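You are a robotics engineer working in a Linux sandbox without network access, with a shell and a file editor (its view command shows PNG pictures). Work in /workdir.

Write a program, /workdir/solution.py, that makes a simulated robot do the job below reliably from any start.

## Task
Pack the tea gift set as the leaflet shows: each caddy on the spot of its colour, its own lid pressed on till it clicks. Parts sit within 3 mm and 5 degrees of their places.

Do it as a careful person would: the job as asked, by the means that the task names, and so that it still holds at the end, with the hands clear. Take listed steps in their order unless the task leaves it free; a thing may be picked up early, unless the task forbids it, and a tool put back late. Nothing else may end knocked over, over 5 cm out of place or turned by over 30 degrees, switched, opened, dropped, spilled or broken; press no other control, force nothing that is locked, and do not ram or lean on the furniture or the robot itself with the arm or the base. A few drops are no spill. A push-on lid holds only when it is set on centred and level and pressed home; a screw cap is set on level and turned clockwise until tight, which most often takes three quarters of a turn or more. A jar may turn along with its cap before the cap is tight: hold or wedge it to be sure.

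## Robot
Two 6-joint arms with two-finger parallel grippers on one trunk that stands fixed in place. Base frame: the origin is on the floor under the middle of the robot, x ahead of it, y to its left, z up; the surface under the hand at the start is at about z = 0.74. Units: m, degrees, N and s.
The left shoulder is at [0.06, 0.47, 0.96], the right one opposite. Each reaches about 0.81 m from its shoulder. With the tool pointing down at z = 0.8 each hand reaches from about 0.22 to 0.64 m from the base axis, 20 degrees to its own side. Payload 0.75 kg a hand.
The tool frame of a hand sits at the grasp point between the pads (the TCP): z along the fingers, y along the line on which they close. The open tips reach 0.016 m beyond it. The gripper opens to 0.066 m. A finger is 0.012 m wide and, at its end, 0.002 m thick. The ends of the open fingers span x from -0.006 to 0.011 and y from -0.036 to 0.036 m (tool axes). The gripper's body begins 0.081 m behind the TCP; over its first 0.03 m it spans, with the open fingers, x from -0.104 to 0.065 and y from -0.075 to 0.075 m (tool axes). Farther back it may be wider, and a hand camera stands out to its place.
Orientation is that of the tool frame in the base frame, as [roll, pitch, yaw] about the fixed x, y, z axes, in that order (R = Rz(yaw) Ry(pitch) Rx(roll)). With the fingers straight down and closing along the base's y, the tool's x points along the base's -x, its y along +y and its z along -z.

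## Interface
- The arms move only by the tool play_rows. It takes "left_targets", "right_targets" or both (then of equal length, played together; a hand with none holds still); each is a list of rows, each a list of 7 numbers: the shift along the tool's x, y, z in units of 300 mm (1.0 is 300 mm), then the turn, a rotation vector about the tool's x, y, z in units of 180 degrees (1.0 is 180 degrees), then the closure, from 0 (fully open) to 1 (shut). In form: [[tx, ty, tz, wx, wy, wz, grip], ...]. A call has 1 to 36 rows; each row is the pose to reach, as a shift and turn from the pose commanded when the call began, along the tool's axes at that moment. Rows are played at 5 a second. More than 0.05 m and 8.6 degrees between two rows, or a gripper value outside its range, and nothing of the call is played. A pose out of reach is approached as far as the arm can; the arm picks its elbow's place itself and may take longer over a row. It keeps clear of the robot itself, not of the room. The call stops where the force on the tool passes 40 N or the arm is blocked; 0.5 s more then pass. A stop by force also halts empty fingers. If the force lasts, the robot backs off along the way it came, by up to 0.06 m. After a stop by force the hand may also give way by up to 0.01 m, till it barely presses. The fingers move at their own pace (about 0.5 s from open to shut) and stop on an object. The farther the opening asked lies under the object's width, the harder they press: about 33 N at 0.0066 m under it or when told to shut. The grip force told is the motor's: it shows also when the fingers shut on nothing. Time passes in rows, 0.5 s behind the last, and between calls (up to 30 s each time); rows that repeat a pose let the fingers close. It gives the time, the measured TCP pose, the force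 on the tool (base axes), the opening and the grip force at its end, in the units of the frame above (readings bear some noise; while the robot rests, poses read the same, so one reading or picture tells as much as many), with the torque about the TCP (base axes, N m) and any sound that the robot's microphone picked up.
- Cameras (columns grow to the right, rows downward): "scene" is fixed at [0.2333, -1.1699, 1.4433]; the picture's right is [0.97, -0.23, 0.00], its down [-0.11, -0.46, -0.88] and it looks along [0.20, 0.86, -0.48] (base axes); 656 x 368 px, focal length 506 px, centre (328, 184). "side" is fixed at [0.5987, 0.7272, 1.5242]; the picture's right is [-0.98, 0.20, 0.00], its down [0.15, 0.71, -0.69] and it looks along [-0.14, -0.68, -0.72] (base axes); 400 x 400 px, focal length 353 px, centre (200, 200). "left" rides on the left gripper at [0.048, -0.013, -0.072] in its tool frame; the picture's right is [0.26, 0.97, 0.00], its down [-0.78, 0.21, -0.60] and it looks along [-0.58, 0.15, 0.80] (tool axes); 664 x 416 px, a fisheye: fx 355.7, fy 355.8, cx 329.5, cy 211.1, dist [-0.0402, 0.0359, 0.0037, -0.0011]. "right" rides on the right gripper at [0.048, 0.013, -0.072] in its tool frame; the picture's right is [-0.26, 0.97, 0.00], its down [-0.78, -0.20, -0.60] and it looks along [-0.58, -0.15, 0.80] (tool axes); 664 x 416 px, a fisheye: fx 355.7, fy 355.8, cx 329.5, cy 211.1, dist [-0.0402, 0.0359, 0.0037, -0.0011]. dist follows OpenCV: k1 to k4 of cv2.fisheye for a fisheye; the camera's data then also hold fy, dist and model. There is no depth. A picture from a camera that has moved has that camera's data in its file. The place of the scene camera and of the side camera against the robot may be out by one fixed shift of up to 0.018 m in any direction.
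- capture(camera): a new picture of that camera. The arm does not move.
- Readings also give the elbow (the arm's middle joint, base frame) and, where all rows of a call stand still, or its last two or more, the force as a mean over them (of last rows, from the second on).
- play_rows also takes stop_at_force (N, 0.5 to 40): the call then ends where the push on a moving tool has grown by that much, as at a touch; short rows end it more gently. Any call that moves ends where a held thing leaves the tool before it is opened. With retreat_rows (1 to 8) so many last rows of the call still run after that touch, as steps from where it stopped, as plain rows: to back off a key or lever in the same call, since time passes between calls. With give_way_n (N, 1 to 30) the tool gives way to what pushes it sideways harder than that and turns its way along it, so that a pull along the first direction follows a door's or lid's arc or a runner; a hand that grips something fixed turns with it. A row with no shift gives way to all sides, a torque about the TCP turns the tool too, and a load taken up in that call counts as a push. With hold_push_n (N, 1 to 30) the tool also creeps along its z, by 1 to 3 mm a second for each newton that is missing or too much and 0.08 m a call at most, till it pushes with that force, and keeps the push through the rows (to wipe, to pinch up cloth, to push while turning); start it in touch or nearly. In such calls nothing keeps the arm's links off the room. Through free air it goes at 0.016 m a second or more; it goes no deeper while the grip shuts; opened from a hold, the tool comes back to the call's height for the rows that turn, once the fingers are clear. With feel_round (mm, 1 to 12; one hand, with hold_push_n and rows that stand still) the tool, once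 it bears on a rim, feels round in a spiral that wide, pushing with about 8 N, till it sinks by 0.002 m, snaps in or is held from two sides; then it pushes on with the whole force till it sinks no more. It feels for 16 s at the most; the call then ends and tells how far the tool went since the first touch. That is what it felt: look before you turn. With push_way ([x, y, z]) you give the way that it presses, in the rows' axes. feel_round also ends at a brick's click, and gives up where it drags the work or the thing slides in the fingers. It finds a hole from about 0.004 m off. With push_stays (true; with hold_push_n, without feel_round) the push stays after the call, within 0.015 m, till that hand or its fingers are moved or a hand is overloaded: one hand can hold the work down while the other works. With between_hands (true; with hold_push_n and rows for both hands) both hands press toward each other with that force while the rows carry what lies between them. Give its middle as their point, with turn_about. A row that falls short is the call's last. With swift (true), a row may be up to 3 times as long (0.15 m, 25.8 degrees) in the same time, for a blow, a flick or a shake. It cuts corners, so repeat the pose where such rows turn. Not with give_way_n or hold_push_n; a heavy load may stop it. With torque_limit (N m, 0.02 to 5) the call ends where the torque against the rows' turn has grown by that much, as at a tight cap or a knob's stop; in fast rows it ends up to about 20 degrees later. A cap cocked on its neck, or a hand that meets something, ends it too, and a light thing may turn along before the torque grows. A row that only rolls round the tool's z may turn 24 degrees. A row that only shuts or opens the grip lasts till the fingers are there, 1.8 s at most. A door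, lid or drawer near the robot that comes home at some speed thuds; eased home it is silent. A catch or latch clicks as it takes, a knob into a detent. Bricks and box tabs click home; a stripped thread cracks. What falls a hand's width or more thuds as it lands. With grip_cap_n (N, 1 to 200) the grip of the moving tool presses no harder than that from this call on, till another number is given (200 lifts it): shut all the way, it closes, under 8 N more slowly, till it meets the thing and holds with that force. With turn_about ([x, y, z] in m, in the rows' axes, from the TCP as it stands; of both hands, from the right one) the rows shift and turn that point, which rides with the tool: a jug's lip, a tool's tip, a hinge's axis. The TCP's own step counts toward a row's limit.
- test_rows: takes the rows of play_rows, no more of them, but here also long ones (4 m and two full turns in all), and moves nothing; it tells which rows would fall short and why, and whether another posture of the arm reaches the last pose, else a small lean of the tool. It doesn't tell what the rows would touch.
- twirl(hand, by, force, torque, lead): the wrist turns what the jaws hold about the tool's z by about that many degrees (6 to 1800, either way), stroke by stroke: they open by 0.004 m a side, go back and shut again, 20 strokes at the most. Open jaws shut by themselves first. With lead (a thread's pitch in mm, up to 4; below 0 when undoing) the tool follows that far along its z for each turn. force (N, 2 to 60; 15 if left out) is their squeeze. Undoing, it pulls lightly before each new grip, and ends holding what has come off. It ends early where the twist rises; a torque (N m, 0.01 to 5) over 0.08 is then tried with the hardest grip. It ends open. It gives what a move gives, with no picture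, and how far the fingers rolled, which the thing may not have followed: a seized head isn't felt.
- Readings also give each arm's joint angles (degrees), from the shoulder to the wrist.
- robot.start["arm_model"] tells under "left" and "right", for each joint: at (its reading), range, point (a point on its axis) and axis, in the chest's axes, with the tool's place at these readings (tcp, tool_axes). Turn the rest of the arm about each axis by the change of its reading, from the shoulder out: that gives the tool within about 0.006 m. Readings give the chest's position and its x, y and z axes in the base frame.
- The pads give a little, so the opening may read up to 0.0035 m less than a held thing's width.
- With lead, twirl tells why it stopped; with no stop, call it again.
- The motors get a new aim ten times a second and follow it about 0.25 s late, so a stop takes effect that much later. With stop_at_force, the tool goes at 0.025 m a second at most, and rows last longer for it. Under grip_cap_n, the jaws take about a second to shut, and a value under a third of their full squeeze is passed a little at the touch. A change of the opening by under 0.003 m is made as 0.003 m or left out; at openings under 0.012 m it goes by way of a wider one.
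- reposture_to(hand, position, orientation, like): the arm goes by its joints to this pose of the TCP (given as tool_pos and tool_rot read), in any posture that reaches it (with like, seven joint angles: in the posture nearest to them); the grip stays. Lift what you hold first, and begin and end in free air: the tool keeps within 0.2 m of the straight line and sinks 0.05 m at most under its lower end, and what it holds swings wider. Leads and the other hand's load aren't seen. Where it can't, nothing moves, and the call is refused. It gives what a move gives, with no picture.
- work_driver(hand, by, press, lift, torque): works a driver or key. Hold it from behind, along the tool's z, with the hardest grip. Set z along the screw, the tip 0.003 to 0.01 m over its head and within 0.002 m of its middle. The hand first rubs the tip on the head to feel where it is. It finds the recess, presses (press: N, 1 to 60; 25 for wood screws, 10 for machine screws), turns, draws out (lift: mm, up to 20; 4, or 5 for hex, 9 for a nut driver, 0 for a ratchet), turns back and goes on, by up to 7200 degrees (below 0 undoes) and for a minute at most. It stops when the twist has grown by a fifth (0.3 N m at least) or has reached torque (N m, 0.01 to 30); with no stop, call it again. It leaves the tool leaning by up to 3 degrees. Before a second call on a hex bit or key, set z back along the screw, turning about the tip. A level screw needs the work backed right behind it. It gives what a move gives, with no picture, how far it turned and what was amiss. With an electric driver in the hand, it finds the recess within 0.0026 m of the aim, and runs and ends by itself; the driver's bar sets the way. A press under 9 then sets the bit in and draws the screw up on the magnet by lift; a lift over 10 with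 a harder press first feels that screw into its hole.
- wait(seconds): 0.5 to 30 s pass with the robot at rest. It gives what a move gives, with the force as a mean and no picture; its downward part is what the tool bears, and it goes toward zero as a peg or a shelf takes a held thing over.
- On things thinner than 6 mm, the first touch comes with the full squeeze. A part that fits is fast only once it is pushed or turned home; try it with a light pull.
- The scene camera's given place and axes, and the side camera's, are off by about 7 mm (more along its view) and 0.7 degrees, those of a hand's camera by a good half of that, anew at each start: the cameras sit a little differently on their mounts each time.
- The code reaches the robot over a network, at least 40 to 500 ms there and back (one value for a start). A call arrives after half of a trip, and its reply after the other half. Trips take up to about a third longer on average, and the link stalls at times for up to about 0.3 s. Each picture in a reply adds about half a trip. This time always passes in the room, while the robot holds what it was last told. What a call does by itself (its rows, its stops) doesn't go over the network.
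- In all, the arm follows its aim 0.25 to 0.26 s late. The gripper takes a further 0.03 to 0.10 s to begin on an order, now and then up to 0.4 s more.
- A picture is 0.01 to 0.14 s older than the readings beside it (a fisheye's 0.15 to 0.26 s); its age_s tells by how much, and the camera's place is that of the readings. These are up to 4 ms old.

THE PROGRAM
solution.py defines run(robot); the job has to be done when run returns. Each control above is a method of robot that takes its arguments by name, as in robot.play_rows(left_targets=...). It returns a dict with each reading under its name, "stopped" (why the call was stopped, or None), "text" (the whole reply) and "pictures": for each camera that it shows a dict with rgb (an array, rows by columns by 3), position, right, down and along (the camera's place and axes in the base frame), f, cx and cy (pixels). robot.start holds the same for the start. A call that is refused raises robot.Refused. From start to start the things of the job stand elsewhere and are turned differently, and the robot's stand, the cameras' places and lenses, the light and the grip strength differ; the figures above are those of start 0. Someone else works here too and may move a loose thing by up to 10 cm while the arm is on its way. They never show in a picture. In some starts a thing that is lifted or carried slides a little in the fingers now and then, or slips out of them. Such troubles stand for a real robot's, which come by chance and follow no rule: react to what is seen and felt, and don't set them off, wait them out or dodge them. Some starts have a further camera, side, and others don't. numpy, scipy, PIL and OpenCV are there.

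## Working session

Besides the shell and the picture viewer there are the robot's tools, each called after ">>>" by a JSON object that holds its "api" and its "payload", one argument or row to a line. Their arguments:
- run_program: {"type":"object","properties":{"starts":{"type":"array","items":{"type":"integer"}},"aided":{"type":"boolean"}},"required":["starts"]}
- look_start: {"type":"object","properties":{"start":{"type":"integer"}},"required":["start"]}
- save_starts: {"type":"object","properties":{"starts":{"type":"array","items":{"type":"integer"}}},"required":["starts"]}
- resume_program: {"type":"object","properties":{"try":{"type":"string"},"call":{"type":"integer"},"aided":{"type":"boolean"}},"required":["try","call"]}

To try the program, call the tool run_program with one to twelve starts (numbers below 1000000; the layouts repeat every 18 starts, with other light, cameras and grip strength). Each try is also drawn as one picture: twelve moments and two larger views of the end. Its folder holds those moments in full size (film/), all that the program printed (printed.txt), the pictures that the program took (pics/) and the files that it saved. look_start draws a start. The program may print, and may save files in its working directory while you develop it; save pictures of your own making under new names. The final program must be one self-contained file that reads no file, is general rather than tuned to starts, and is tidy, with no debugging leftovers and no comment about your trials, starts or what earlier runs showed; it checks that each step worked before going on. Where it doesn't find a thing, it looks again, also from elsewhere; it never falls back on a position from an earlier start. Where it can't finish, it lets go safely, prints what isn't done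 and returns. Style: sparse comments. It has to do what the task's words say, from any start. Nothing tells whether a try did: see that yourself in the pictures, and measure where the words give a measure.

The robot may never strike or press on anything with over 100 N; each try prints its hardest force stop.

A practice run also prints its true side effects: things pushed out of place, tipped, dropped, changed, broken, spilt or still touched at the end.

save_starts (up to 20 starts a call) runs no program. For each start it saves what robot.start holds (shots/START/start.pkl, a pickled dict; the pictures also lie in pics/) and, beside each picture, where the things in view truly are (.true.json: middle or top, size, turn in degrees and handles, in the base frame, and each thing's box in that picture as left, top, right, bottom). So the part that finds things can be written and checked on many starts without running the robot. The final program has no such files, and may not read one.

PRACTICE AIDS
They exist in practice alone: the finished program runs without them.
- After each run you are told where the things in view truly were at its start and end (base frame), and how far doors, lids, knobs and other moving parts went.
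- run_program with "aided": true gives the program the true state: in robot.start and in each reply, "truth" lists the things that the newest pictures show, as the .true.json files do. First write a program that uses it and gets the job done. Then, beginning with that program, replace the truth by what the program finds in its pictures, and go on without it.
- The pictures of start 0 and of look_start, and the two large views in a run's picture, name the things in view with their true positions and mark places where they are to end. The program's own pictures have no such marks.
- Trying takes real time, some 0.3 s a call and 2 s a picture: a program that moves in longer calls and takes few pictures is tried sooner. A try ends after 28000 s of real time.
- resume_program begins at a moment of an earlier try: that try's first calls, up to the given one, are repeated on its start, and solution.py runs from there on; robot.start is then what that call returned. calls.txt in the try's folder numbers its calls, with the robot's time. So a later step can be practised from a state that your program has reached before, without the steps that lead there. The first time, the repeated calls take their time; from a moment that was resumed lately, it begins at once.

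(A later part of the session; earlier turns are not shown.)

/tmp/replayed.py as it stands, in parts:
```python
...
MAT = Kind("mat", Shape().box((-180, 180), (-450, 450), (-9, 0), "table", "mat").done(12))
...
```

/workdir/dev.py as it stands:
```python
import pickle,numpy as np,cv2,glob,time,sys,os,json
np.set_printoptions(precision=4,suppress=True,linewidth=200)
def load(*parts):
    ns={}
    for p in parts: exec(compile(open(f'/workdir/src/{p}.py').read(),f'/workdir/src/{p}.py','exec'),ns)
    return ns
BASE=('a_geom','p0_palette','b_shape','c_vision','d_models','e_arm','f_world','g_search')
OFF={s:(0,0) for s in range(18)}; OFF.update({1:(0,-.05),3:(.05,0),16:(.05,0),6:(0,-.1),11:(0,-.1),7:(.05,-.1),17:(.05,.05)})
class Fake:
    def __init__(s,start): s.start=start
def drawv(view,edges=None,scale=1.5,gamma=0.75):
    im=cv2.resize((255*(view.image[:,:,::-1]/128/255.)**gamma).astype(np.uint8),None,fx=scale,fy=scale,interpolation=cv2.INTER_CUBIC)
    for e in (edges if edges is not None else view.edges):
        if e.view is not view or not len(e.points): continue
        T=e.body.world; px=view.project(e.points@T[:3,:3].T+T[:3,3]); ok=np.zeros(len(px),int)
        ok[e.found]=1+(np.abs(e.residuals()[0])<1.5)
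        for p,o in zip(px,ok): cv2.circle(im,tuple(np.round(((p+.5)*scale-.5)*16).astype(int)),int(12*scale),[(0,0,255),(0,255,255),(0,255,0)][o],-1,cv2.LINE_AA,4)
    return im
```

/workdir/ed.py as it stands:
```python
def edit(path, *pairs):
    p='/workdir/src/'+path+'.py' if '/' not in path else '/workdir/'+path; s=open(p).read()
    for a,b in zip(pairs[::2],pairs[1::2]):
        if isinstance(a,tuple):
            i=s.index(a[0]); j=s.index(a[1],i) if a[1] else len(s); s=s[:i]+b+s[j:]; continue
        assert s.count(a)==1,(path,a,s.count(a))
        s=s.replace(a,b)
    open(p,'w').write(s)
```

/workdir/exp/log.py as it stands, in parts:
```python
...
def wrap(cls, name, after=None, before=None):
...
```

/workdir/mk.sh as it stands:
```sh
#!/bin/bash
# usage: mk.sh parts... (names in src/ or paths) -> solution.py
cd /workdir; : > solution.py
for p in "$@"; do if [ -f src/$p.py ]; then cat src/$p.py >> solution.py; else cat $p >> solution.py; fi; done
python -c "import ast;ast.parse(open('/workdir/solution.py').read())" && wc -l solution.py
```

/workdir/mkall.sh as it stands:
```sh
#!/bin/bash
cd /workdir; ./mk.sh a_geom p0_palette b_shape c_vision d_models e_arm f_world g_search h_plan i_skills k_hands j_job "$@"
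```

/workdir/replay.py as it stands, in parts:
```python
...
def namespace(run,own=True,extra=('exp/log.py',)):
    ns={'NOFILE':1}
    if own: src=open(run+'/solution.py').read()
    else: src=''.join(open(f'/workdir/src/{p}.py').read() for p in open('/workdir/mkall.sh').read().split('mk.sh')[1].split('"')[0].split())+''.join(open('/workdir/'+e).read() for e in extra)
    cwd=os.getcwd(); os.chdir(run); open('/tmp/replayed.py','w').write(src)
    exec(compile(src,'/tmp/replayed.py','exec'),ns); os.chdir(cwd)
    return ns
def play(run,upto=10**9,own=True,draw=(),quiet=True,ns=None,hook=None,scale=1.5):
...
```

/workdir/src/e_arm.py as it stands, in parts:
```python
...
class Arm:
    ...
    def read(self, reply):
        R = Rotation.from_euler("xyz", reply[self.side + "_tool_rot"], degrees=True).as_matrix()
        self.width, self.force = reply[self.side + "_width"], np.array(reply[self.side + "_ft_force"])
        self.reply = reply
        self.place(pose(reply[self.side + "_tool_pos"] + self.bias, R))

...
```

```bash
cd /workdir && cat src/k_hands.py; cat exp/log.py; cat snaps.py sv.py replay.py
```

```text
# ---------------------------------------------------------------- picking and placing

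def misplacement(thing, target):
    """How far a thing is from a place: across, in height at its highest end, and in degrees."""
    T = thing.world
    home = aligned(thing.kind, target.world, T)
    off = apply(T, thing.shape.middle) - apply(home, thing.shape.middle)
    size = thing.shape.high[:2]
    return norm(off[:2]), off[2] + np.abs(T[2, :2]) @ size * (not thing.kind.round), norm(gap(T, home)[3:]) / DEG


def pinched(kind, T):
    """A pose in the hand's frame after the closing fingers have centred the thing."""
    if kind in HOLDERS:
        across, middle = T[:3, np.abs(T[1, :3]).argmax()], kind.shape.middle
        turn = swing(across, [0, np.sign(across[1]), 0])
        return pose(PAD + turn @ (apply(T, middle) - PAD) * [1, 0, 1], turn @ T[:3, :3]) @ pose(-middle)
    origin, axis = (T[:3, 3], T[:3, 2]) if kind.round else (apply(T, [0, 0, 0.1003]), T[:3, 0])
    grip, turn = origin + axis * (axis @ (PAD - origin)), swing(axis, axis * [1, 0, 1])
    return pose(grip * [1, 0, 1] + turn @ (T[:3, 3] - grip), turn @ T[:3, :3])


def slide_spread(thing, amount=1.0):
    """How a held thing may have slid and swung about the pads."""
    carry, stiff = carrying(thing.T[:3, 3] - PAD), 0.4 if thing.kind in HOLDERS else 1.5
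    return amount ** 2 * carry @ spread(2, 0.3, 2, stiff, 4, stiff) @ carry.T


class Handler(Scout):
    """Picks things up and sets them down, watching them all the while."""

    def watch(self, arm, thing):
        """Looks at a loose thing; whatever has gone from its place is marked as lost."""
        self.loosen(thing, rest_spread(self, thing.kind, thing.T, 1.5 if thing.kind.round else 0.4) / 2)
        view = self.look(arm)
        if thing.kind in HOLDERS and tilt_of(thing.T) > 30:
            self.tell_top(view, thing)
        if thing.share < 0.6:
            self.loosen(thing, rest_spread(self, thing.kind, thing.T, 8))
            self.learn(view)
        for other in self.things:
            near = other.kind in self.wanted and not other.packed and norm(other.centre - view.eye) < 0.25
            other.lost |= near and other.expected > 60 and other.share < 0.15
        thing.lost = thing.share < 0.4
        must(not any(other.lost for other in self.things if other.expected or other is thing), "something has moved")

    def tell_top(self, view, thing):
        """Only its notches show which way up a fallen divider is."""
        middle, scene = thing.shape.middle, self.scene(view)
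        turned = Thing(thing.kind, thing.T @ pose(middle, rot_x(180)) @ pose(-middle))
        edges = Edges(view, turned, [turned, *(other for other in scene if other is not thing)], 3)
        thing.doubts += edges.matched() - Edges(view, thing, scene, 3).matched()
        if thing.doubts > 0:
            thing.T, thing.doubts = turned.T, -thing.doubts
            self.reset(thing, rest_spread(self, thing.kind, thing.T, 2))
            self.learn(view)

    def pick(self, thing, hop):
        arm, hold, top_way = hop.arm, inv(thing.T) @ hop.hand, thing.T[:3, 2]
        if thing.kind in HOLDERS and self.vantage(arm, thing):
            self.watch(arm, thing)
        top = apply(thing.T, thing.shape.skin(0.05))[:, 2].max()
        depth = max(0.012, (top - apply(hop.hand, TIP)[:, 2].min() + 5 * MM) / -hop.hand[2, 2])
        far = backed(hop.hand, min(depth + 0.03, 0.075))
        far[2, 3] += max(0.0, MAT_Z + 0.07 - apply(far, TIP)[:, 2].min())
        arm.grip = closure(OPEN if thing.kind.round else hop.opening + 0.015)
        self.travel(arm, reachable(arm, far))
        self.confirm(thing, hop, hold, top_way)
        arm.grip, arm.low = closure(hop.opening), True
        must(arm.move(reachable(arm, backed(thing.T @ hold, min(depth, 0.05)))), "the approach was stopped")
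        self.confirm(thing, hop, hold, top_way)
        must(arm.settle(thing.T @ hold, 1.3 * MM, 1.5 * MM), "the approach was stopped")
        must(norm(arm.miss(thing.T @ hold)) < 4 * MM, "the fingers met something")
        if hop.grip.by_edges:
            must(arm.press(backed(thing.T @ hold, -5 * MM), 2, PAD), "the approach was stopped")
        rise, thing.origin = rise_for(thing.kind, over_tray(self.tray, thing.centre[:2])), thing.T
        self.grasp(arm, thing, hop.grip.width)
        must(arm.move(reachable(arm, shifted(arm.hand.T, rise * UP)), 0.012), "the lift was stopped")
        arm.low = False
        self.check_hold(arm)

    def confirm(self, thing, hop, hold, top_way):
        """Looks at the thing again and makes sure that the planned grip still suits it."""
        self.watch(hop.arm, thing)
        hand = thing.T @ hold
        room = Obstacles(self.standing(thing)).slack(hand, *hand_skin(hop.opening))
        must(hop.arm.joints(hand) is not None and room > -1 * MM and thing.T[:3, 2] @ top_way > 0,
             f"the {thing.kind.name} needs another grip")

    def grasp(self, arm, thing, width):
        arm.jaws(width - 0.008)
        must(abs(arm.width - width) < min(6 * MM, 0.8 * width), f"the fingers missed the {thing.kind.name}")
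        thing.T, thing.parent, thing.packed = pinched(thing.kind, inv(arm.hand.T) @ thing.world), arm.hand, False
        arm.held, arm.span = thing, arm.width
        self.reset(thing, slide_spread(thing, 0.4))

    def hand_over(self, giver, grips):
        """Passes the held thing to the other hand, which takes it in one of the grips."""
        thing, taker, obstacles = giver.held, self.other(giver), Obstacles(self.standing())
        ways = itertools.islice(meetings(self, giver, thing, inv(thing.T), giver.width, grips), 8)
        T, grip, hold = next((way for way in ways if way_to(giver, way[0] @ inv(thing.T), obstacles)), [None] * 3)
        must(grip, f"the {thing.kind.name} can't be handed over")
        self.travel(giver, T @ inv(thing.T))
        self.loosen(thing, spread(2, 2, 2, 2, 2, 2))
        if self.vantage(taker, thing):
            self.check_hold(giver)
        taker.grip = closure(opening_for(grip.width))
        self.go(taker, backed(thing.world @ hold, 0.065))
        taker.low = True
        for back in (0.035, 0):
            self.check_hold(giver)
            must(taker.settle(backed(thing.world @ hold, back), 1.5 * MM, 1.5 * MM), "the approach was stopped")
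        self.grasp(taker, thing, grip.width)
        giver.held, giver.low, taker.low = None, True, False
        giver.jaws(opening_for(giver.width))
        self.withdraw(giver)
        self.loosen(thing, slide_spread(thing))
        self.check_hold(taker)
        return taker

    def check_hold(self, arm):
        """Sees how the thing now sits in the fingers, also with the other hand's camera if that is at hand."""
        thing, helper = arm.held, self.other(arm)
        must(arm.holds(), f"the {thing.kind.name} has slipped out")
        self.loosen(thing, slide_spread(thing, 0.15 if thing.kind.round else 0.3))
        for eye in [arm] * (thing.kind not in HOLDERS) + [helper] * (helper not in self.parked):
            view = self.look(eye)
            self.follow_tray(view)
            self.follow_slide(arm, view)
            must(thing.share > 0.25, f"the {thing.kind.name} isn't seen in the hand")

    def follow_tray(self, view):
        tray = self.tray
        if tray.expected > 60 and tray.share < 0.3 and norm(tray.centre - view.eye) < 0.3:
            self.jolt(6)
            self.learn(view)
            tray.lost = tray.share < 0.2
            must(not tray.lost, "the tray has moved")

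    def follow_slide(self, arm, view):
        """A slide in the fingers is believed only if it fits the picture much better."""
        thing = arm.held
        starts = [thing.T]
        if thing.share < 0.6:
            view.weigh()
            slides = np.array([pose(PAD + [x, 0, z], rot_y(turn)) @ pose(-PAD) @ thing.T
                               for x, z in lattice((-0.02, -0.02), (0.021, 0.021), 0.004) for turn in range(-40, 41, 4)])
            starts.append(slides[agreement([view], thing.shape, arm.hand.T @ slides).argmax()])
        for T in starts:
            slid = Thing(thing.kind, T, arm.hand)
            scene = [slid, *(other for other in self.scene(view) if other is not thing)]
            edges = fit([view], scene, {slid: 25}, [slid], slide_spread(slid, 2))[0][0]
            if edges.matched() > max(1.2 * thing.matched + 5, 0.55 * edges.expected):
                thing.T = slid.T
                self.reset(thing, slide_spread(thing, 0.5))
                self.learn(view)

    def over(self, arm, target, height):
        """The hand's pose that has its load at a height over the target."""
        thing = arm.held
        return shifted(aligned(thing.kind, target.world, thing.world), height * UP) @ inv(thing.T)

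    def carry(self, arm, target, rise):
        """Brings the held thing over the target, in a stance from which it can be set down."""
        thing = arm.held
        for _ in range(3):
            obstacles = Obstacles(self.standing())
            hand = stance(arm, thing.kind, target.world, inv(thing.T), opening_for(arm.width), rise, obstacles, 1.5 * MM)[1]
            must(hand is not None, f"the {thing.kind.name} can't be set down in this grip")
            self.travel(arm, shifted(hand, rise * UP))
            if not thing.kind.round and arm.holds():
                self.vantage(self.other(arm), thing)
            self.check_hold(arm)
            hand = self.over(arm, target, 0)
            if arm.joints(hand) is not None and obstacles.slack(hand, *hand_skin(opening_for(arm.width))) > -2 * MM:
                return
        raise Trouble(f"the {thing.kind.name} keeps sliding")

    def line_up(self, arm, target, height, within):
        for slack in (1.3, 1.3, 1.5, 2):
            must(arm.settle(self.over(arm, target, height), within, 1.5 * MM), "the descent was stopped")
            self.check_hold(arm)
            if arm.miss(self.over(arm, target, height))[0] < slack * within:
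                return
        raise Trouble(f"the {arm.held.kind.name} can't be lined up")

    def lowered(self, arm, target, height):
        """Like over, but keeping the fine turn of the wrist."""
        marks = arm.marks().mean(0)
        return shifted(arm.hand.T, apply(self.over(arm, target, height), marks) - apply(arm.hand.T, marks))

    def set_down(self, arm, target, within):
        """Brings the held thing to a hair over the target: once it touches, the soft arm can't steer it."""
        must(arm.settle(self.over(arm, target, 2.1 * MM), within, 1.3 * MM), "the descent was stopped")

    def slot_in(self, arm, target, above, entered):
        thing = arm.held
        self.line_up(arm, target, above, 0.9 * MM)
        must(arm.move(self.lowered(arm, target, entered), 0.004, free=False), "the descent was stopped")
        self.jolt(0.4)
        self.check_hold(arm)
        must(misplacement(thing, target)[1] < entered + 6 * MM, f"the {thing.kind.name} doesn't go in")
        for force in (3, 5, 9, 14):
            hand = self.over(arm, target, 0)
            if arm.joints(hand) is None:
                hand = self.lowered(arm, target, 0)
            if thing.kind in HOLDERS:
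                # Rubbing at its far end, a divider would swing in the fingers and wedge.
                hand = shifted(hand, 1 * MM * unit((hand[:3, 3] - thing.centre) * [1, 1, 0]))
            must(arm.press(hand, force, thing.T[:3, 3]), "the descent was stopped")
            self.jolt(0.5)
            self.check_hold(arm)
            home = misplacement(thing, target)[1] < 3 * MM
            arm.rest()
            if home:
                return
        raise Trouble(f"the {thing.kind.name} jams")

    def press_on(self, arm, target):
        self.line_up(arm, target, 12.5 * MM, 0.8 * MM)
        lid, home = arm.held, self.lowered(arm, target, 0)
        arm.sounds = ""
        for force in (12, 20, 27):
            if arm.clicked() or not arm.press(home, force, lid.T[:3, 3]):
                break
        self.jolt(0.4)
        must(arm.clicked(), f"the {lid.kind.name} doesn't click")
        arm.rest()

    def place(self, arm, target, final):
        kind = arm.held.kind
        self.carry(arm, target, rise_for(kind, final))
        arm.low = True
        if final and kind.family == "lid":
            self.press_on(arm, target)
        elif kind in HOLDERS and tilt_of(target.world) < 5:
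            self.slot_in(arm, target, *((0.035, 0.022) if final else (0.016, 0.005)))
        elif final and kind is COVER:
            self.slot_in(arm, target, 0.037, 0.022)
        else:
            self.line_up(arm, target, 6 * MM, 2.5 * MM)
            self.set_down(arm, target, 0.7 * MM if final else 3 * MM)

    def deliver(self, arm, target, final):
        """Brings the held thing home on the target, trying again as long as it stays in the hand."""
        for _ in range(2):
            try:
                return self.place(arm, target, final)
            except Trouble:
                self.recover(arm)
                if not arm.held:
                    raise
        self.place(arm, target, final)

    def set_aside(self, arm):
        """Stands the held thing where there is room, or failing that lays it down as it is."""
        thing, obstacles = arm.held, Obstacles(self.standing())
        targets, R = resting_places(self, thing, arm)[:40], thing.world[:3, :3]
        load = thing.shape.skin(0.015)
        foot = [*(R @ thing.shape.middle)[:2], (load @ R[2]).min()]
        laid = [pose(place - foot, R) for place in RANDOM.permutation(free_places(self, thing)[0])]
        laid = [T for T in laid if obstacles.slack(shifted(T, 8 * MM * UP), load, np.zeros(len(load))) > 7 * MM]
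        for k, T in enumerate(targets + laid):
            if stance(arm, thing.kind, T, inv(thing.T), opening_for(arm.width), 0.03, obstacles)[1] is not None:
                self.deliver(arm, Frame(T), False)
                self.release(arm, Frame(T))
                thing.lost = k >= len(targets)
                return
        raise Trouble(f"the {thing.kind.name} can't be put down")

    def let_go(self, arm, target):
        thing, T = arm.held, arm.held.world
        arm.jaws(opening_for(arm.width + 2 * MM))
        thing.parent, arm.held = None, None
        thing.T = aligned(thing.kind, target.world, T)
        thing.T[:2, 3] = T[:2, 3]
        self.reset(thing, self.leeway(thing, 1.5 if tilt_of(T) < 45 else 5))

    def release(self, arm, target, within=np.inf):
        """Lets go and draws back; a thing that has come to stand off the target is shifted first."""
        thing, width = arm.held, arm.width + 1 * MM
        self.let_go(arm, target)
        for _ in range(4 * (within < 1)):
            self.look(arm)
            if thing.share < 0.45 or misplacement(thing, target)[0] < within:
                break
            self.grasp(arm, thing, width)
            must(arm.settle(shifted(arm.hand.T, 3 * MM * UP), 3 * MM, 1.8 * MM), "the lift was stopped")
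< truncated lines 291-294 >
....withdraw(arm)
        self.jolt(0.3)
        for eye in (arm, self.other(arm)):
            if eye not in self.parked:
                self.look(eye)

    def leeway(self, thing, across):
        """How far a thing may be from where it was let go; one that goes into slots may also have stuck."""
        if thing.kind.round:
            return rest_spread(self, thing.kind, thing.T, across)
        return spread(across, across, *[1.3 * across] * 3, 1)

    def withdraw(self, arm):
        must(arm.move(reachable(arm, backed(arm.hand.T, 0.05)), 0.012), "the hand can't draw back")
        arm.low = False

    def recover(self, arm):
        """After a trouble: gives up a lost load, and gets the hand and what it holds into free air."""
        if arm.held and not arm.holds():
            thing, arm.held = arm.held, None
            thing.T, thing.parent, thing.lost = thing.world, None, True
        if not arm.synced:
            self.jolt(3)
        if arm.low and arm.held:
            lowest = apply(arm.held.world, arm.held.shape.skin(0.05))[:, 2].min()
            rise = max(0.02, MAT_Z + FLOOR * MM + rise_for(arm.held.kind, True) - lowest)
            arm.settle(reachable(arm, shifted(arm.hand.T, rise * UP)), 6 * MM, 5 * MM)
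        elif arm.low:
            arm.jaws(min(OPEN, arm.width + 0.016))
            self.withdraw(arm)
        arm.low = False
        if self.tray and self.tray.lost:
            self.find_tray(min(self.arms, key=lambda eye: bool(eye.held)))

    def tidy(self):
        """Gets both hands empty and into free air."""
        for arm in self.arms:
            self.recover(arm)
            if arm.held:
                self.set_aside(arm)


# ---- dev only
import pickle, os, re, time, traceback
np.set_printoptions(precision=1, suppress=True, linewidth=200)
START = int((re.findall(r'start(\d+)', os.getcwd()) or [0])[-1])
import sys
def tag(name):
    f=sys._getframe(2); N=[]
    while f: N.append(f.f_code.co_name); f=f.f_back
    return (name,*[n for n in N[::-1] if n in ('survey','search','pick','place','recover','inspect','watch','travel','settle','jaws','check_hold','carry','line_up','press','rest','release','withdraw','park','sync','sits','vantage','audit')])
class Rec:
    def __init__(s, r): s.r, s.start, s.log, s.truth, s.t = r, r.start, [], {}, 0
    def __getattr__(s, n):
        def call(**k):
            try: rep = getattr(s.r, n)(**k)
            except s.r.Refused as e:
                say('REFUSED', n, e); raise
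            s.log.append((n, k, {**rep, 'tag': tag(n), 'pictures': {c: {a: b for a, b in p.items() if a != 'rgb'} for c, p in (rep.get('pictures') or {}).items()}}))
            s.t = rep.get('time', s.t)
            if rep.get('truth'): s.truth = rep['truth']
            if rep.get('stopped'): say('STOP', n, rep['stopped'])
            extra = [l for l in rep['text'].split('\n') if not re.match(r'\s*(time|stops so far|left[_ ]|right[_ ]|chest|picture|truth|(left|right) joints allow|$)', l)]
            if extra and n != 'capture': say('TEXT', ' | '.join(extra)[:160])
            return rep
        return call if n != 'Refused' else s.r.Refused
OUT = open('dev.txt', 'w') if 'NOFILE' not in globals() else None
def say(*a):
    line = f'[{POS.i if "POS" in globals() else len(REC.log)} {REC.t:.0f}s] ' + ' '.join(map(str, a))
    if OUT: OUT.write(line + '\n'); OUT.flush()
    else: print(line)
def mmdeg(g): return np.r_[g[:3] / MM, g[3:] / DEG].round(1)
def wrap(cls, name, after=None, before=None):
    f = getattr(cls, name)
    def g(self, *a, **k):
        b = before(self, *a, **k) if before else None
        try: r = f(self, *a, **k)
        except Trouble as e:
            pass
            raise
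        if after: after(self, b, r, *a, **k)
        return r
    setattr(cls, name, g)
def truth_gap(w, th):
    C = [t for t in REC.truth or [] if all(x in t['name'] for x in th.kind.name.split()) and ('lid' in t['name']) == (th.kind.family == 'lid')]
    if not C: return ''
    o = w.tray.T[:3, 3] + 0; true = np.array([.54 + .05 * round((o[0] - .54) / .05), -.02 + .05 * round((o[1] + .02) / .05), MAT_Z])
    c = apply(inv(w.tray.T), th.centre) + true; t = min(C, key=lambda t: norm(t['centre'] - c))
    return f"est-true {((c - t['centre']) / MM).round(1)} tilt {tilt_of(th.world):.1f}/{t['tilt']}"
def held_state(w, b, r, arm):
    th = arm.held; say(' hold', f'{th.matched}/{th.expected}', 'moved', mmdeg(gap(th.T, b)), f'w {arm.width * 1e3:.1f}', truth_gap(w, th))
def released(w, b, r, arm, target, *a):
    say(' released', f'{b.matched}/{b.expected}', 'off', mmdeg(gap(b.T, aligned(b.kind, target.world, b.T))), truth_gap(w, b))
wrap(Handler, 'pick', before=lambda w, th, hop: say('PICK', th.kind.name, hop.arm.side, f'lean {180 - tilt_of(hop.grip.T):.0f} x {hop.grip.T[0, 3] * 1e3:.0f} cost {hop.cost:.1f}', 'HANDOVER' * bool(hop.onward), f'open {hop.opening * 1e3:.0f} tilt {tilt_of(th.T):.0f}', 'final' if hop.final else f'relay {(hop.target[:3, 3] * 1e3).round()}', 'at', (th.centre * 1e3).round(), 'q', (hop.arm.joints(hop.hand) / DEG).round()))
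wrap(Handler, 'watch', before=lambda w, arm, th: th.T, after=lambda w, b, r, arm, th: say(' watch', f'{th.matched}/{th.expected}', 'moved', mmdeg(gap(th.T, b)), truth_gap(w, th)))
wrap(Handler, 'check_hold', before=lambda w, arm: arm.held.T, after=held_state)
wrap(Handler, 'release', before=lambda w, arm, *a: arm.held, after=released)
wrap(Handler, 'grasp', before=lambda w, arm, th, wd: sys._getframe(2).f_code.co_name == 'release' and say('ADJUST', th.kind.name, f'{th.matched}/{th.expected}', mmdeg(gap(th.T, aligned(th.kind, sys._getframe(2).f_locals['target'].world, th.T)))[:3], truth_gap(w, th)))
wrap(Packer, 'read_tray', after=lambda w, b, r: say('MAT', mmdeg(gap(w.mat.T, w.tray.T @ pose([-.055, 0, 0]))), w.colours, 'worst', sorted([(truth_gap(w, t), t.kind.name) for t in w.things if t.kind in w.wanted and truth_gap(w, t)], key=lambda e: -max(abs(float(x)) for x in re.findall(r'-?[\d.]+', e[0].split('[')[1].split(']')[0])))[:3]))
wrap(Packer, 'finish', before=lambda w: say('FINISH', 'MB', __import__('resource').getrusage(0).ru_maxrss // 1024, 'unfilled', [p.kind.name for p in w.unfilled()], 'failures', sum(p.failures for s in w.steps for p in s), 'lag', [((a.lag - LAG) / DEG).round(1).tolist() for a in w.arms], 'tray moved', w.tray and mmdeg(gap(w.tray.T, w.mat.T @ pose([.055, 0, 0])))))
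wrap(Packer, 'sits', after=lambda w, b, r, th, goal: say('SITS' if r else 'NOT SEATED', th.kind.name, np.array(misplacement(th, goal)) * [1e3, 1e3, 1], f'{th.matched}/{th.expected}', truth_gap(w, th)))
_must = must
def must(c, o):
    if not c: say('TROUBLE', o)
    _must(c, o)
wrap(Scout, 'discover', before=lambda w, *a: (set(t for t in w.things if not t.lost), time.process_time()), after=lambda w, b, r, *a: say('FOUND', [(t.kind.name[:8], *(t.centre[:2] * 1e3).round().astype(int).tolist(), round(tilt_of(t.T))) for t in w.things if t not in b[0] and not t.lost and t.kind in w.wanted], 'missing', [k.name for k in w.missing()], f'{time.process_time() - b[1]:.0f}s'))
wrap(Arm, 'settle', before=lambda a, *x, **k: len(REC.log), after=lambda a, b, r, T, *x, **k: say('  settle', len(REC.log) - b, np.array(a.miss(T)) / MM, mmdeg(gap(a.hand.T, T))[3:]))
wrap(Scout, 'vantage', after=lambda w, b, r, arm, th: say(' vantage', arm.side, th.kind.name, r, (arm.hand.T[:3, 3] * 1e3).round()))
wrap(Packer, 'audit', after=lambda w, b, r: say('AUDIT', [(p.kind.name[:7], round(misplacement(p.thing, p)[0] * 1e3, 1), f'{p.thing.matched}/{p.thing.expected}') for s in w.steps for p in s if p.thing in w.things]))
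wrap(Arm, 'press', after=lambda a, b, r, T, F, p: say('  press', F, mmdeg(gap(a.hand.T, T)), 'F', a.reply.get(a.side + '_mean force'), 'q', (a.q / DEG).round()))
wrap(Arm, 'rest', before=lambda a: a.hand.T, after=lambda a, b, r: say('  rest', mmdeg(gap(a.hand.T, b))))
wrap(Arm, 'jaws', before=lambda a, o: a.hand.T, after=lambda a, b, r, o: say('  jaws', f'{o * 1e3:.0f} -> {a.width * 1e3:.1f}', a.reply[a.side + '_finger_force'], mmdeg(gap(a.hand.T, b))))
_run = run
def run(robot):
    global REC
    REC = Rec(robot)
    try: _run(REC)
    except Exception:
        say('CRASH', ' / '.join(l.strip() for l in traceback.format_exc().split('\n') if 'File' in l or l[:1] not in ' ')[-700:]); print('CRASH')
    finally:
        if OUT: pickle.dump((robot.start, REC.log), open('calls.pkl', 'wb')); pickle.dump(SNAPS, open('snaps.pkl', 'wb'))
SNAPS = []
def kind_key(th):
    return next((k for k, v in globals().items() if v is th.kind), None) or next(f'{n}[{k!r}]' if n != 'HOLDERS' else f'HOLDERS[{"LONG" if k is LONG else "SHORT"}]' for n in ('CADDIES', 'CLOSED', 'LIDS', 'HOLDERS') for k, v in globals()[n].items() if v is th.kind)
def snap(w, b, r, view):
    if not hasattr(view, 'call'): return
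    held = [a.held for a in w.arms]
    SNAPS.append(dict(call=view.call, now=POS.i if 'POS' in globals() else len(REC.log), side=view.arm.side, gain=view.gain, camera=view.frame.T, hand=view.frame.parent.T, fingers=[f.T for f in view.fingers],
                      other=[f.world for f in w.other(view.arm).body()], things=[(kind_key(t), t.world, t.expected, t.matched, t in held, bool(t.packed), t.lost) for t in w.surroundings + w.things]))
wrap(World, 'learn', after=snap)
wrap(World, 'view', after=lambda w, b, r, *a: setattr(r, 'call', POS.i if 'POS' in globals() else len(REC.log)))
"""Rebuilds fitted views from a run's snaps.pkl with the current src."""
from replay import *
from dev import *
NS=load(*BASE,'h_plan','i_skills','k_hands'); globals().update(NS)
class A: pass
def snaps(run,calls=None,skip=1):
    R=Replay(run); S={}
    for s in pickle.load(open(run+'/snaps.pkl','rb')): S[s['call']]=s
    for c in sorted(S)[::skip]:
        s=S[c]
        if calls is not None and c not in calls or c==0: continue
        hand=Frame(s['hand']); v=View(R.reply(c-1)['pictures'][s['side']],Frame(s['camera'],hand),[Frame(T,hand,FINGERS[g]) for T,g in zip(s['fingers'],(-1,1))],s['gain'])
        things=[]
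        for k,T,e,m,held,packed,lost in s['things']:
            t=Thing(eval(k),T); t.expected,t.matched,t.held,t.packed,t.lost=e,m,held,packed,lost
            if not lost: things.append(t)
        other=[Frame(T,None,sh) for T,sh in zip(s['other'],(FINGERS[-1],FINGERS[1],PALM,FOREARM))]
        v.things=things; v.scene=[b for b in things+other if v.shows(b)]; v.call=c; v.truth=R.log[c-1][2].get('truth'); v.tag=R.log[c-1][2]['tag']
        yield v
"""python sv.py run calls [scale] : fitted views from snaps -> v/r.png"""
from snaps import *
C=[int(a) for a in sys.argv[2].split(',')]; sc=float(sys.argv[3]) if len(sys.argv)>3 else 1.2; ims=[]; names=[]
for v in snaps(sys.argv[1],C):
    E=[Edges(v,t,v.scene,4) for t in v.scene if isinstance(t,Thing) and t.kind not in (TABLE,LEAFLET,PLATFORM)]
    ims.append(drawv(v,E,sc,0.6)); names.append(v.call)
montage(ims,2 if len(ims)<=4 else 3,'v/r.png',1.0,names)
"""Replays a run's calls offline. own=True uses the run's own solution.py, else the current src."""
import pickle,glob,os,sys,re,numpy as np,cv2
from dev import drawv
from mont import montage
class End(BaseException): pass
def tag(name):
    f=sys._getframe(2); N=[]
    while f: N.append(f.f_code.co_name); f=f.f_back
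    N=[n for n in N[::-1] if n in ('survey','search','pick','place','recover','inspect','watch','travel','settle','jaws','check_hold','carry','line_up','press','rest','release','withdraw','park','sync','sits','vantage','audit')]
    return (name,*N)
class Replay:
    class Refused(Exception): pass
    def __init__(s,run,upto=10**9):
        s.start,s.log=pickle.load(open(run+'/calls.pkl','rb')); s.i=0; s.upto=upto; s.own=True; s.seen=[]; s.tags=[l[2].get('tag') for l in s.log]
        s.files={}; fs=sorted(f for f in glob.glob(run+'/pics/*.png') if not os.path.basename(f).startswith('000')); fs.sort(key=lambda f:int(os.path.basename(f).split('_')[0])); k=0
        for i,(n,kw,rep) in enumerate(s.log):
            for c in rep['pictures']: s.files[i,c]=fs[k]; k+=1
    def reply(s,i):
        n,kw,rep=s.log[i]
        return {**rep,'pictures':{c:{**p,'rgb':cv2.imread(s.files[i,c])[:,:,::-1].copy()} for c,p in rep['pictures'].items()}}
    def __getattr__(s,name):
        def call(**k):
            t=tag(name)
            if s.own: s.seen.append(t)
            elif s.i<len(s.log) and s.tags[s.i]!=t:
                same=[j for j in range(s.i-1,max(s.i-8,0),-1) if s.tags[j]==t]
                ahead=[j for j in range(s.i,min(s.i+14,len(s.log))) if s.tags[j]==t]
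                if same and all(x[0]==t[0] or x[1:3]==t[1:3] for x in s.tags[same[0]:s.i]) and len({x[1:3] for x in s.tags[same[0]:s.i]})==1:
                    return s.reply(max(j for j in range(s.i) if s.log[j][0]==name))
                if not ahead: print('DIVERGED at',s.i+1,t,s.tags[s.i]); raise End
                s.i=ahead[0]
            if s.i>=min(len(s.log),s.upto): raise End
            if s.log[s.i][0]!=name: print('DIVERGED at',s.i+1,name,s.log[s.i][0]); raise End
            s.i+=1; return s.reply(s.i-1)
        return call
def namespace(run,own=True,extra=('exp/log.py',)):
    ns={'NOFILE':1}
    if own: src=open(run+'/solution.py').read()
    else: src=''.join(open(f'/workdir/src/{p}.py').read() for p in open('/workdir/mkall.sh').read().split('mk.sh')[1].split('"')[0].split())+''.join(open('/workdir/'+e).read() for e in extra)
    cwd=os.getcwd(); os.chdir(run); open('/tmp/replayed.py','w').write(src)
    exec(compile(src,'/tmp/replayed.py','exec'),ns); os.chdir(cwd)
    return ns
def play(run,upto=10**9,own=True,draw=(),quiet=True,ns=None,hook=None,scale=1.5):
    ns=ns or namespace(run,own); R=Replay(run,upto); shots={}; box={}
    if not own:
        R.own=False
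        if R.tags[0] is None:
            if not os.path.exists(run+'/tags.pkl'):
                n0=namespace(run); n0['say']=lambda *a:None; n0['print']=lambda *a:None; R0=Replay(run)
                try: n0['run'](R0)
                except End: pass
                pickle.dump(R0.seen,open(run+'/tags.pkl','wb'))
            R.tags=pickle.load(open(run+'/tags.pkl','rb')); R.log=R.log[:len(R.tags)]
    ns['POS']=R
    if quiet: ns['say']=lambda *a:None
    W=ns['World']; learn=W.learn; init=W.__init__
    def init2(self,*a): box['w']=self; init(self,*a)
    def learn2(self,view,*a,**k):
        r=learn(self,view,*a,**k); box['view']=view
        if R.i in draw: shots[R.i]=drawv(view,getattr(view,'edges',[]),scale)
        if hook: hook(R.i,self,view)
        return r
    W.learn=learn2; W.__init__=init2
    try: ns['run'](R)
    except End: pass
    W.learn=learn; W.__init__=init
    return ns,box.get('w'),box.get('view'),shots
if __name__=='__main__':
    run=sys.argv[1]; draw=[int(a) for a in sys.argv[2].split(',')]; own='cur' not in sys.argv
    ns,w,v,shots=play(run,max(draw),own,draw,quiet='say' not in sys.argv,scale=1.5 if len(draw)<=4 else 1)
    montage(list(shots.values()),2 if len(shots)<=4 else 3,'v/r.png',1.0,list(shots))
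```

```bash
cd /workdir && export OMP_NUM_THREADS=1; nproc; free -g | head -2; cat > t51.py <<'EOF'
"""replay the survey with the current source"""
from replay import *
run=sys.argv[1]
L=open(run+'/dev.txt').read().split('\n')
first=next(int(l[1:].split()[0]) for l in L if ' MAT ' in l)
print(run,'OLD',*[l[:700] for l in L if 'FOUND' in l and int(l[1:].split()[0])<=first],sep='\n  ')
ns=namespace(run,False); out=[]
say0=ns['say']
def say(*a):
    if a[0] in('FOUND','CRASH','TROUBLE'): print('  NEW',*a)
ns['say']=say
play(run,first,False,quiet=False,ns=ns)
EOF
for s in 208 209 210 211 212 213 214 215 217 219; do (python t51.py runs/023_start$s > /tmp/s$s.txt 2>&1 &) ; done; sleep 100; cat /tmp/s2??.txt
```

```text
1
               total        used        free      shared  buff/cache   available
Mem:               3           0           3           0           0           3
runs/023_start208
  OLD
  [46 109s] FOUND [('cover', 481, -439, 0), ('long div', 486, -217, 0), ('short di', 410, -17, 0), ('short di', 370, -18, 0), ('short di', 330, -19, 0), ('green ca', 650, 336, 0), ('blue cad', 354, 125, 0), ('orange c', 517, 196, 0), ('black ca', 304, 292, 1), ('green li', 551, 369, 0), ('blue lid', 442, 440, 18), ('orange l', 403, 331, 0), ('black li', 352, 430, 1), ('cup', 324, 210, 0), ('cup', 406, 222, 0), ('cup', 634, 428, 1), ('cup', 660, 240, 1)] missing [] 44s
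  NEW CRASH Traceback (most recent call last): / File "/tmp/replayed.py", line 2415, in run / File "/tmp/replayed.py", line 2335, in run / File "/tmp/replayed.py", line 2302, in work / File "/tmp/replayed.py", line 1819, in survey / File "/tmp/replayed.py", line 2374, in g / TypeError: <lambda>() got an unexpected keyword argument 'tumbled'
CRASH
runs/023_start209
  OLD
  [46 105s] FOUND [('cover', 519, -508, 0), ('long div', 491, -321, 0), ('short di', 416, -121, 0), ('short di', 376, -121, 0), ('short di', 336, -121, 0), ('green ca', 419, 24, 0), ('blue cad', 502, 185, 0), ('orange c', 620, 166, 0), ('black ca', 404, 344, 19), ('green li', 511, 341, 15), ('blue lid', 531, 265, 0), ('orange l', 383, 162, 0), ('black li', 376, 244, 0), ('cup', 552, 68, 0), ('cup', 342, 28, 0), ('cup', 610, 258, 0), ('cup', 639, 79, 0)] missing [] 41s
  NEW CRASH Traceback (most recent call last): / File "/tmp/replayed.py", line 2415, in run / File "/tmp/replayed.py", line 2335, in run / File "/tmp/replayed.py", line 2302, in work / File "/tmp/replayed.py", line 1819, in survey / File "/tmp/replayed.py", line 2374, in g / TypeError: <lambda>() got an unexpected keyword argument 'tumbled'
CRASH
runs/023_start210
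  OLD
  [46 114s] FOUND [('cover', 542, -416, 0), ('long div', 491, -221, 0), ('short di', 416, -21, 0), ('short di', 376, -21, 0), ('short di', 336, -21, 0), ('green ca', 662, 356, 0), ('blue cad', 559, 290, 0), ('orange c', 458, 265, 0), ('black ca', 332, 263, 0), ('green li', 511, 441, 14), ('blue lid', 530, 365, 0), ('orange l', 426, 387, 0), ('black li', 350, 389, 0), ('cup', 330, 179, 0), ('cup', 419, 173, 0), ('cup', 533, 185, 0), ('cup', 615, 450, 2)] missing [] 40s
  NEW CRASH Traceback (most recent call last): / File "/tmp/replayed.py", line 2415, in run / File "/tmp/replayed.py", line 2335, in run / File "/tmp/replayed.py", line 2302, in work / File "/tmp/replayed.py", line 1819, in survey / File "/tmp/replayed.py", line 2374, in g / TypeError: <lambda>() got an unexpected keyword argument 'tumbled'
CRASH
runs/023_start211
  OLD
  [46 104s] FOUND [('cover', 463, -428, 0), ('long div', 482, -221, 0), ('short di', 367, -20, 0), ('short di', 407, -21, 0), ('short di', 327, -20, 0), ('green ca', 558, 265, 0), ('blue cad', 321, 377, 0), ('orange c', 410, 428, 1), ('black ca', 333, 275, 0), ('green li', 639, 181, 0), ('blue lid', 528, 409, 0), ('orange l', 618, 449, 13), ('black li', 416, 315, 0), ('cup', 486, 190, 0), ('cup', 343, 199, 0), ('cup', 407, 117, 0), ('cup', 656, 286, 0)] missing [] 45s
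  NEW CRASH Traceback (most recent call last): / File "/tmp/replayed.py", line 2415, in run / File "/tmp/replayed.py", line 2335, in run / File "/tmp/replayed.py", line 2302, in work / File "/tmp/replayed.py", line 1819, in survey / File "/tmp/replayed.py", line 2374, in g / TypeError: <lambda>() got an unexpected keyword argument 'tumbled'
CRASH
runs/023_start212
  OLD
  [46 105s] FOUND [('cover', 542, -379, 0), ('long div', 486, -220, 0), ('short di', 411, -20, 0), ('short di', 370, -20, 0), ('short di', 331, -20, 0), ('green ca', 641, 275, 0), ('blue cad', 452, 211, 0), ('orange c', 416, 452, 14), ('black ca', 368, 160, 0), ('green li', 656, 419, 0), ('blue lid', 538, 251, 0), ('orange l', 444, 365, 0), ('black li', 311, 395, 0), ('cup', 361, 308, 0), ('cup', 551, 181, 0), ('cup', 529, 451, 1), ('cup', 453, 298, 0)] missing [] 43s
  NEW CRASH Traceback (most recent call last): / File "/tmp/replayed.py", line 2415, in run / File "/tmp/replayed.py", line 2335, in run / File "/tmp/replayed.py", line 2302, in work / File "/tmp/replayed.py", line 1819, in survey / File "/tmp/replayed.py", line 2374, in g / TypeError: <lambda>() got an unexpected keyword argument 'tumbled'
CRASH
runs/023_start213
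  OLD
  [42 101s] FOUND [('cover', 576, -366, 0), ('long div', 477, -223, 0), ('short di', 362, -22, 0), ('short di', 402, -22, 0), ('short di', 322, -23, 0), ('green ca', 620, 307, 0), ('blue cad', 443, 283, 0), ('orange c', 301, 125, 1), ('black ca', 344, 300, 0), ('green li', 617, 390, 0), ('blue lid', 518, 363, 0), ('orange l', 516, 217, 0), ('black li', 339, 396, 0), ('cup', 594, 472, 88), ('cup', 438, 193, 0), ('cup', 357, 193, 0), ('cup', 598, 193, 0)] missing [] 40s
  NEW CRASH Traceback (most recent call last): / File "/tmp/replayed.py", line 2415, in run / File "/tmp/replayed.py", line 2335, in run / File "/tmp/replayed.py", line 2302, in work / File "/tmp/replayed.py", line 1819, in survey / File "/tmp/replayed.py", line 2374, in g / TypeError: <lambda>() got an unexpected keyword argument 'tumbled'
CRASH
runs/023_start214
  OLD
  [44 98s] FOUND [('cover', 543, -398, 0), ('long div', 539, -218, 0), ('short di', 384, -18, 0), ('short di', 463, -18, 0), ('short di', 423, -18, 0), ('green ca', 691, 274, 0), ('blue cad', 556, 448, 18), ('orange c', 489, 207, 0), ('black ca', 643, 451, 16), ('green li', 658, 368, 0), ('blue lid', 385, 437, 19), ('orange l', 495, 337, 0), ('black li', 417, 367, 0), ('cup', 401, 245, 0), ('cup', 696, 169, 0), ('cup', 410, 125, 0), ('cup', 577, 320, 0)] missing [] 38s
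  NEW CRASH Traceback (most recent call last): / File "/tmp/replayed.py", line 2415, in run / File "/tmp/replayed.py", line 2335, in run / File "/tmp/replayed.py", line 2302, in work / File "/tmp/replayed.py", line 1819, in survey / File "/tmp/replayed.py", line 2374, in g / TypeError: <lambda>() got an unexpected keyword argument 'tumbled'
CRASH
runs/023_start215
  OLD
  [46 101s] FOUND [('cover', 506, -381, 0), ('long div', 534, -171, 0), ('short di', 420, 30, 0), ('short di', 460, 30, 0), ('short di', 380, 29, 0), ('green ca', 535, 245, 0), ('blue cad', 576, 330, 0), ('orange c', 483, 322, 0), ('black ca', 362, 356, 0), ('green li', 594, 422, 0), ('blue lid', 696, 485, 16), ('orange l', 506, 404, 0), ('black li', 359, 480, 14), ('cup', 414, 245, 0), ('cup', 471, 532, 87), ('cup', 367, 166, 0), ('cup', 669, 285, 0)] missing [] 45s
  NEW CRASH Traceback (most recent call last): / File "/tmp/replayed.py", line 2415, in run / File "/tmp/replayed.py", line 2335, in run / File "/tmp/replayed.py", line 2302, in work / File "/tmp/replayed.py", line 1819, in survey / File "/tmp/replayed.py", line 2374, in g / TypeError: <lambda>() got an unexpected keyword argument 'tumbled'
CRASH
runs/023_start217
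  OLD
  [46 101s] FOUND [('cover', 528, -451, 0), ('long div', 493, -264, 0), ('short di', 416, -65, 0), ('short di', 376, -66, 0), ('short di', 336, -66, 0), ('green ca', 448, 272, 0), ('blue cad', 681, 307, 19), ('orange c', 445, 157, 0), ('black ca', 324, 227, 0), ('green li', 536, 320, 0), ('blue lid', 467, 406, 11), ('orange l', 579, 401, 15), ('black li', 304, 312, 22), ('cup', 385, 48, 0), ('cup', 399, 443, 87), ('cup', 607, 172, 0), ('cup', 352, -182, 0)] missing [] 44s
  NEW CRASH Traceback (most recent call last): / File "/tmp/replayed.py", line 2415, in run / File "/tmp/replayed.py", line 2335, in run / File "/tmp/replayed.py", line 2302, in work / File "/tmp/replayed.py", line 1819, in survey / File "/tmp/replayed.py", line 2374, in g / TypeError: <lambda>() got an unexpected keyword argument 'tumbled'
CRASH
runs/023_start219
  OLD
  [46 113s] FOUND [('cover', 528, -437, 0), ('long div', 537, -222, 0), ('short di', 462, -22, 0), ('short di', 422, -22, 0), ('short di', 382, -22, 0), ('green ca', 695, 451, 14), ('blue cad', 609, 445, 17), ('orange c', 494, 294, 0), ('black ca', 577, 273, 0), ('green li', 660, 260, 0), ('blue lid', 445, 105, 0), ('orange l', 471, 397, 0), ('cup', 380, 261, 0), ('cup', 768, 338, 86), ('cup', 362, 158, 0), ('cup', 645, 174, 0)] missing ['black lid'] 43s
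  [63 182s] FOUND [] missing ['black lid'] 2s
  [80 229s] FOUND [] missing ['black lid'] 2s
  [97 273s] FOUND [('black li', 372, 388, 0)] missing [] 1s
  NEW CRASH Traceback (most recent call last): / File "/tmp/replayed.py", line 2415, in run / File "/tmp/replayed.py", line 2335, in run / File "/tmp/replayed.py", line 2302, in work / File "/tmp/replayed.py", line 1819, in survey / File "/tmp/replayed.py", line 2374, in g / TypeError: <lambda>() got an unexpected keyword argument 'tumbled'
CRASH
```

```bash
cd /workdir && export OMP_NUM_THREADS=1; python - <<'EOF'
from ed import edit
edit('./exp/log.py', "wrap(Scout, 'discover', before=lambda w, *a: (", "wrap(Scout, 'discover', before=lambda w, *a, **k: (",
 "after=lambda w, b, r, *a: say('FOUND'", "after=lambda w, b, r, *a, **k: say('FOUND'")
EOF
sed -i 's/^print(run,.OLD.*$/print(run)/' t51.py
time (for s in 208 209 212 215 217 219; do python t51.py runs/023_start$s; done)
```

```text
runs/023_start208
  NEW FOUND [('cover', 481, -439, 0), ('long div', 486, -217, 0), ('short di', 410, -17, 0), ('short di', 370, -18, 0), ('short di', 330, -19, 0), ('green ca', 649, 336, 0), ('blue cad', 354, 125, 0), ('orange c', 517, 196, 0), ('black ca', 304, 292, 1), ('green li', 551, 369, 0), ('blue lid', 442, 440, 18), ('orange l', 403, 331, 0), ('black li', 352, 430, 1), ('cup', 324, 210, 0), ('cup', 406, 222, 0), ('cup', 634, 428, 1), ('cup', 660, 240, 1)] missing [] 48s
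runs/023_start209
  NEW FOUND [('cover', 519, -508, 0), ('long div', 491, -321, 0), ('short di', 416, -121, 0), ('short di', 376, -121, 0), ('short di', 336, -121, 0), ('green ca', 419, 24, 0), ('blue cad', 502, 185, 0), ('orange c', 620, 166, 0), ('black ca', 404, 344, 19), ('green li', 511, 342, 15), ('blue lid', 531, 265, 0), ('orange l', 383, 162, 0), ('black li', 376, 244, 0), ('cup', 552, 68, 0), ('cup', 342, 28, 0), ('cup', 610, 258, 0), ('cup', 640, 79, 0)] missing [] 53s
runs/023_start212
  NEW FOUND [('cover', 542, -379, 0), ('long div', 486, -220, 0), ('short di', 411, -19, 0), ('short di', 370, -20, 0), ('short di', 331, -20, 0), ('green ca', 641, 275, 0), ('blue cad', 452, 211, 0), ('orange c', 416, 452, 14), ('black ca', 368, 160, 0), ('green li', 656, 419, 16), ('blue lid', 538, 251, 0), ('orange l', 444, 365, 0), ('black li', 311, 395, 0), ('cup', 361, 308, 0), ('cup', 551, 181, 0), ('cup', 529, 451, 2), ('cup', 453, 298, 0)] missing [] 52s
runs/023_start215
  NEW FOUND [('cover', 506, -381, 0), ('long div', 534, -171, 0), ('short di', 420, 30, 0), ('short di', 460, 29, 0), ('short di', 380, 29, 0), ('green ca', 535, 245, 0), ('blue cad', 576, 330, 0), ('orange c', 483, 322, 0), ('black ca', 362, 356, 0), ('green li', 594, 422, 0), ('blue lid', 696, 485, 16), ('orange l', 506, 404, 0), ('black li', 359, 480, 14), ('cup', 414, 245, 0), ('cup', 368, 166, 1), ('cup', 471, 532, 87), ('cup', 669, 285, 0)] missing [] 56s
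runs/023_start217
  NEW FOUND [('cover', 528, -451, 0), ('long div', 493, -264, 0), ('short di', 416, -65, 0), ('short di', 376, -65, 0), ('short di', 336, -66, 0), ('green ca', 448, 272, 0), ('blue cad', 681, 307, 19), ('orange c', 445, 157, 0), ('black ca', 324, 227, 0), ('green li', 536, 320, 0), ('blue lid', 467, 406, 11), ('orange l', 579, 401, 15), ('black li', 304, 312, 22), ('cup', 385, 48, 0), ('cup', 399, 443, 87), ('cup', 607, 172, 0), ('cup', 352, -182, 0)] missing [] 55s
runs/023_start219
  NEW FOUND [('cover', 528, -437, 0), ('long div', 537, -222, 0), ('short di', 462, -22, 0), ('short di', 422, -22, 0), ('short di', 382, -22, 0), ('green ca', 695, 451, 14), ('blue cad', 609, 445, 17), ('orange c', 494, 294, 0), ('black ca', 577, 273, 0), ('green li', 660, 260, 0), ('blue lid', 445, 105, 0), ('orange l', 471, 397, 0), ('black li', 372, 387, 0), ('cup', 380, 261, 0), ('cup', 362, 158, 1), ('cup', 768, 338, 86), ('cup', 645, 174, 0)] missing [] 57s
DIVERGED at 47 ('play_rows', 'pick', 'vantage') ('play_rows', 'survey', 'search', 'travel', 'park')
real	7m49.501s
user	7m31.096s
sys	0m15.968s
```

```bash
cd /workdir && grep -n -E "PICK|TROUBLE|FOUND|FINISH|TEXT" runs/023_start211/dev.txt | cut -c1-220 | tail -32; cat dev.py | head -70; cat exp/only.py; cat st.sh
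```

```text
1:[46 104s] FOUND [('cover', 463, -428, 0), ('long div', 482, -221, 0), ('short di', 367, -20, 0), ('short di', 407, -21, 0), ('short di', 327, -20, 0), ('green ca', 558, 265, 0), ('blue cad', 321, 377, 0), ('orange c', 
3:[46 104s] PICK long divider right lean 20 x -50 cost 0.8 final at [ 482. -221.  765.] q [ 38.  28. 110. -23.  28.  62.]
22:[74 190s] PICK short divider right lean 20 x -38 cost 0.7 final at [407. -21. 765.] q [ 44.  41.  84.  24.  42. -58.]
41:[100 250s] PICK short divider left lean 20 x -26 cost 0.5 final at [367. -21. 765.] q [-52.  42.  81. -19.  40.  53.]
60:[127 311s] PICK short divider right lean 10 x -24 cost 0.4 final at [327. -21. 764.] q [ 55.  38.  88.  10.  46. -38.]
79:[156 374s] PICK blue caddy left lean 28 x -2 cost 0.6 final at [321. 376. 778.] q [ -39.   13.  138.   40.   42. -131.]
86:[167 406s] TEXT stopped in row 14 (left hand): the held thing left the tool; the commanded pose is now the measured one
87:[167 406s] TROUBLE the left arm was stopped on its way
91:[180 442s] FOUND [] missing ['blue caddy'] 1s
92:[196 477s] FOUND [('blue cad', 470, 235, 90)] missing [] 4s
93:[196 477s] TROUBLE there is no way to pack the blue caddy
97:[201 501s] TROUBLE there is no way to pack the blue caddy
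101:[207 528s] PICK orange caddy left lean 41 x -5 cost 1.4 final at [411. 428. 778.] q [ -28.   26.  119.   47.   55. -136.]
114:[228 571s] PICK green caddy left lean 20 x -0 cost 0.2 final at [558. 264. 778.] q [-23.  36.  90.   4.  32. -10.]
127:[250 608s] PICK black caddy left lean 0 x 4 cost 1.7 relay [382.  59. 749.] at [334. 274. 778.] q [-35.  16. 124.  -1.  38.  -3.]
139:[267 640s] PICK black caddy right lean 20 x -0 cost 0.2 final at [383.  60. 778.] q [58. 52. 59.  4. 49. -1.]
152:[289 686s] TROUBLE there is no way to pack the blue caddy
156:[295 713s] TROUBLE there is no way to pack the blue caddy
160:[301 740s] TROUBLE there is no way to pack the blue caddy
164:[307 768s] TROUBLE there is no way to pack the blue caddy
168:[313 796s] TROUBLE there is no way to pack the blue caddy
169:[313 796s] FINISH MB 603 unfilled ['blue caddy', 'green lid', 'blue lid', 'orange lid', 'black lid', 'cup', 'cup', 'cup', 'cup', 'cover'] failures 8 lag [[[0.0, -0.2, -0.2, -0.1, -0.1, 0.0], [-0.1, 0.0, -0.1, 0.0, 0.
import pickle,numpy as np,cv2,glob,time,sys,os,json
np.set_printoptions(precision=4,suppress=True,linewidth=200)
def load(*parts):
    ns={}
    for p in parts: exec(compile(open(f'/workdir/src/{p}.py').read(),f'/workdir/src/{p}.py','exec'),ns)
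    return ns
BASE=('a_geom','p0_palette','b_shape','c_vision','d_models','e_arm','f_world','g_search')
OFF={s:(0,0) for s in range(18)}; OFF.update({1:(0,-.05),3:(.05,0),16:(.05,0),6:(0,-.1),11:(0,-.1),7:(.05,-.1),17:(.05,.05)})
class Fake:
    def __init__(s,start): s.start=start
def drawv(view,edges=None,scale=1.5,gamma=0.75):
    im=cv2.resize((255*(view.image[:,:,::-1]/128/255.)**gamma).astype(np.uint8),None,fx=scale,fy=scale,interpolation=cv2.INTER_CUBIC)
    for e in (edges if edges is not None else view.edges):
        if e.view is not view or not len(e.points): continue
        T=e.body.world; px=view.project(e.points@T[:3,:3].T+T[:3,3]); ok=np.zeros(len(px),int)
        ok[e.found]=1+(np.abs(e.residuals()[0])<1.5)
        for p,o in zip(px,ok): cv2.circle(im,tuple(np.round(((p+.5)*scale-.5)*16).astype(int)),int(12*scale),[(0,0,255),(0,255,255),(0,255,0)][o],-1,cv2.LINE_AA,4)
    return im
_steps = Packer.steps
def steps(self):
    S = list(_steps(self)); k = (START // 18) % 10
    return {0: S, 1: S, 2: S[:4], 3: [S[4], S[7], S[8], S[11]], 4: S[12:], 5: S[:4] + S[16:], 6: S[4:12]}.get(k, S)
Packer.steps = steps
#!/bin/bash
for r in runs/$1*; do echo "== $r"; grep -E "TROUBLE|NOT SEATED|STOP|CRASH|FINISH|REFUSED|FOUND" $r/dev.txt | tail -n +2 | sed 's/the commanded pose is now the measured one//; s/play_rows stopped in //' | cut -c1-${2:-150} | awk '{k=$0; sub(/^\[[^]]*\] /,"",k); if(k!=p) print; p=k}' | head -${3:-14}; done
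```

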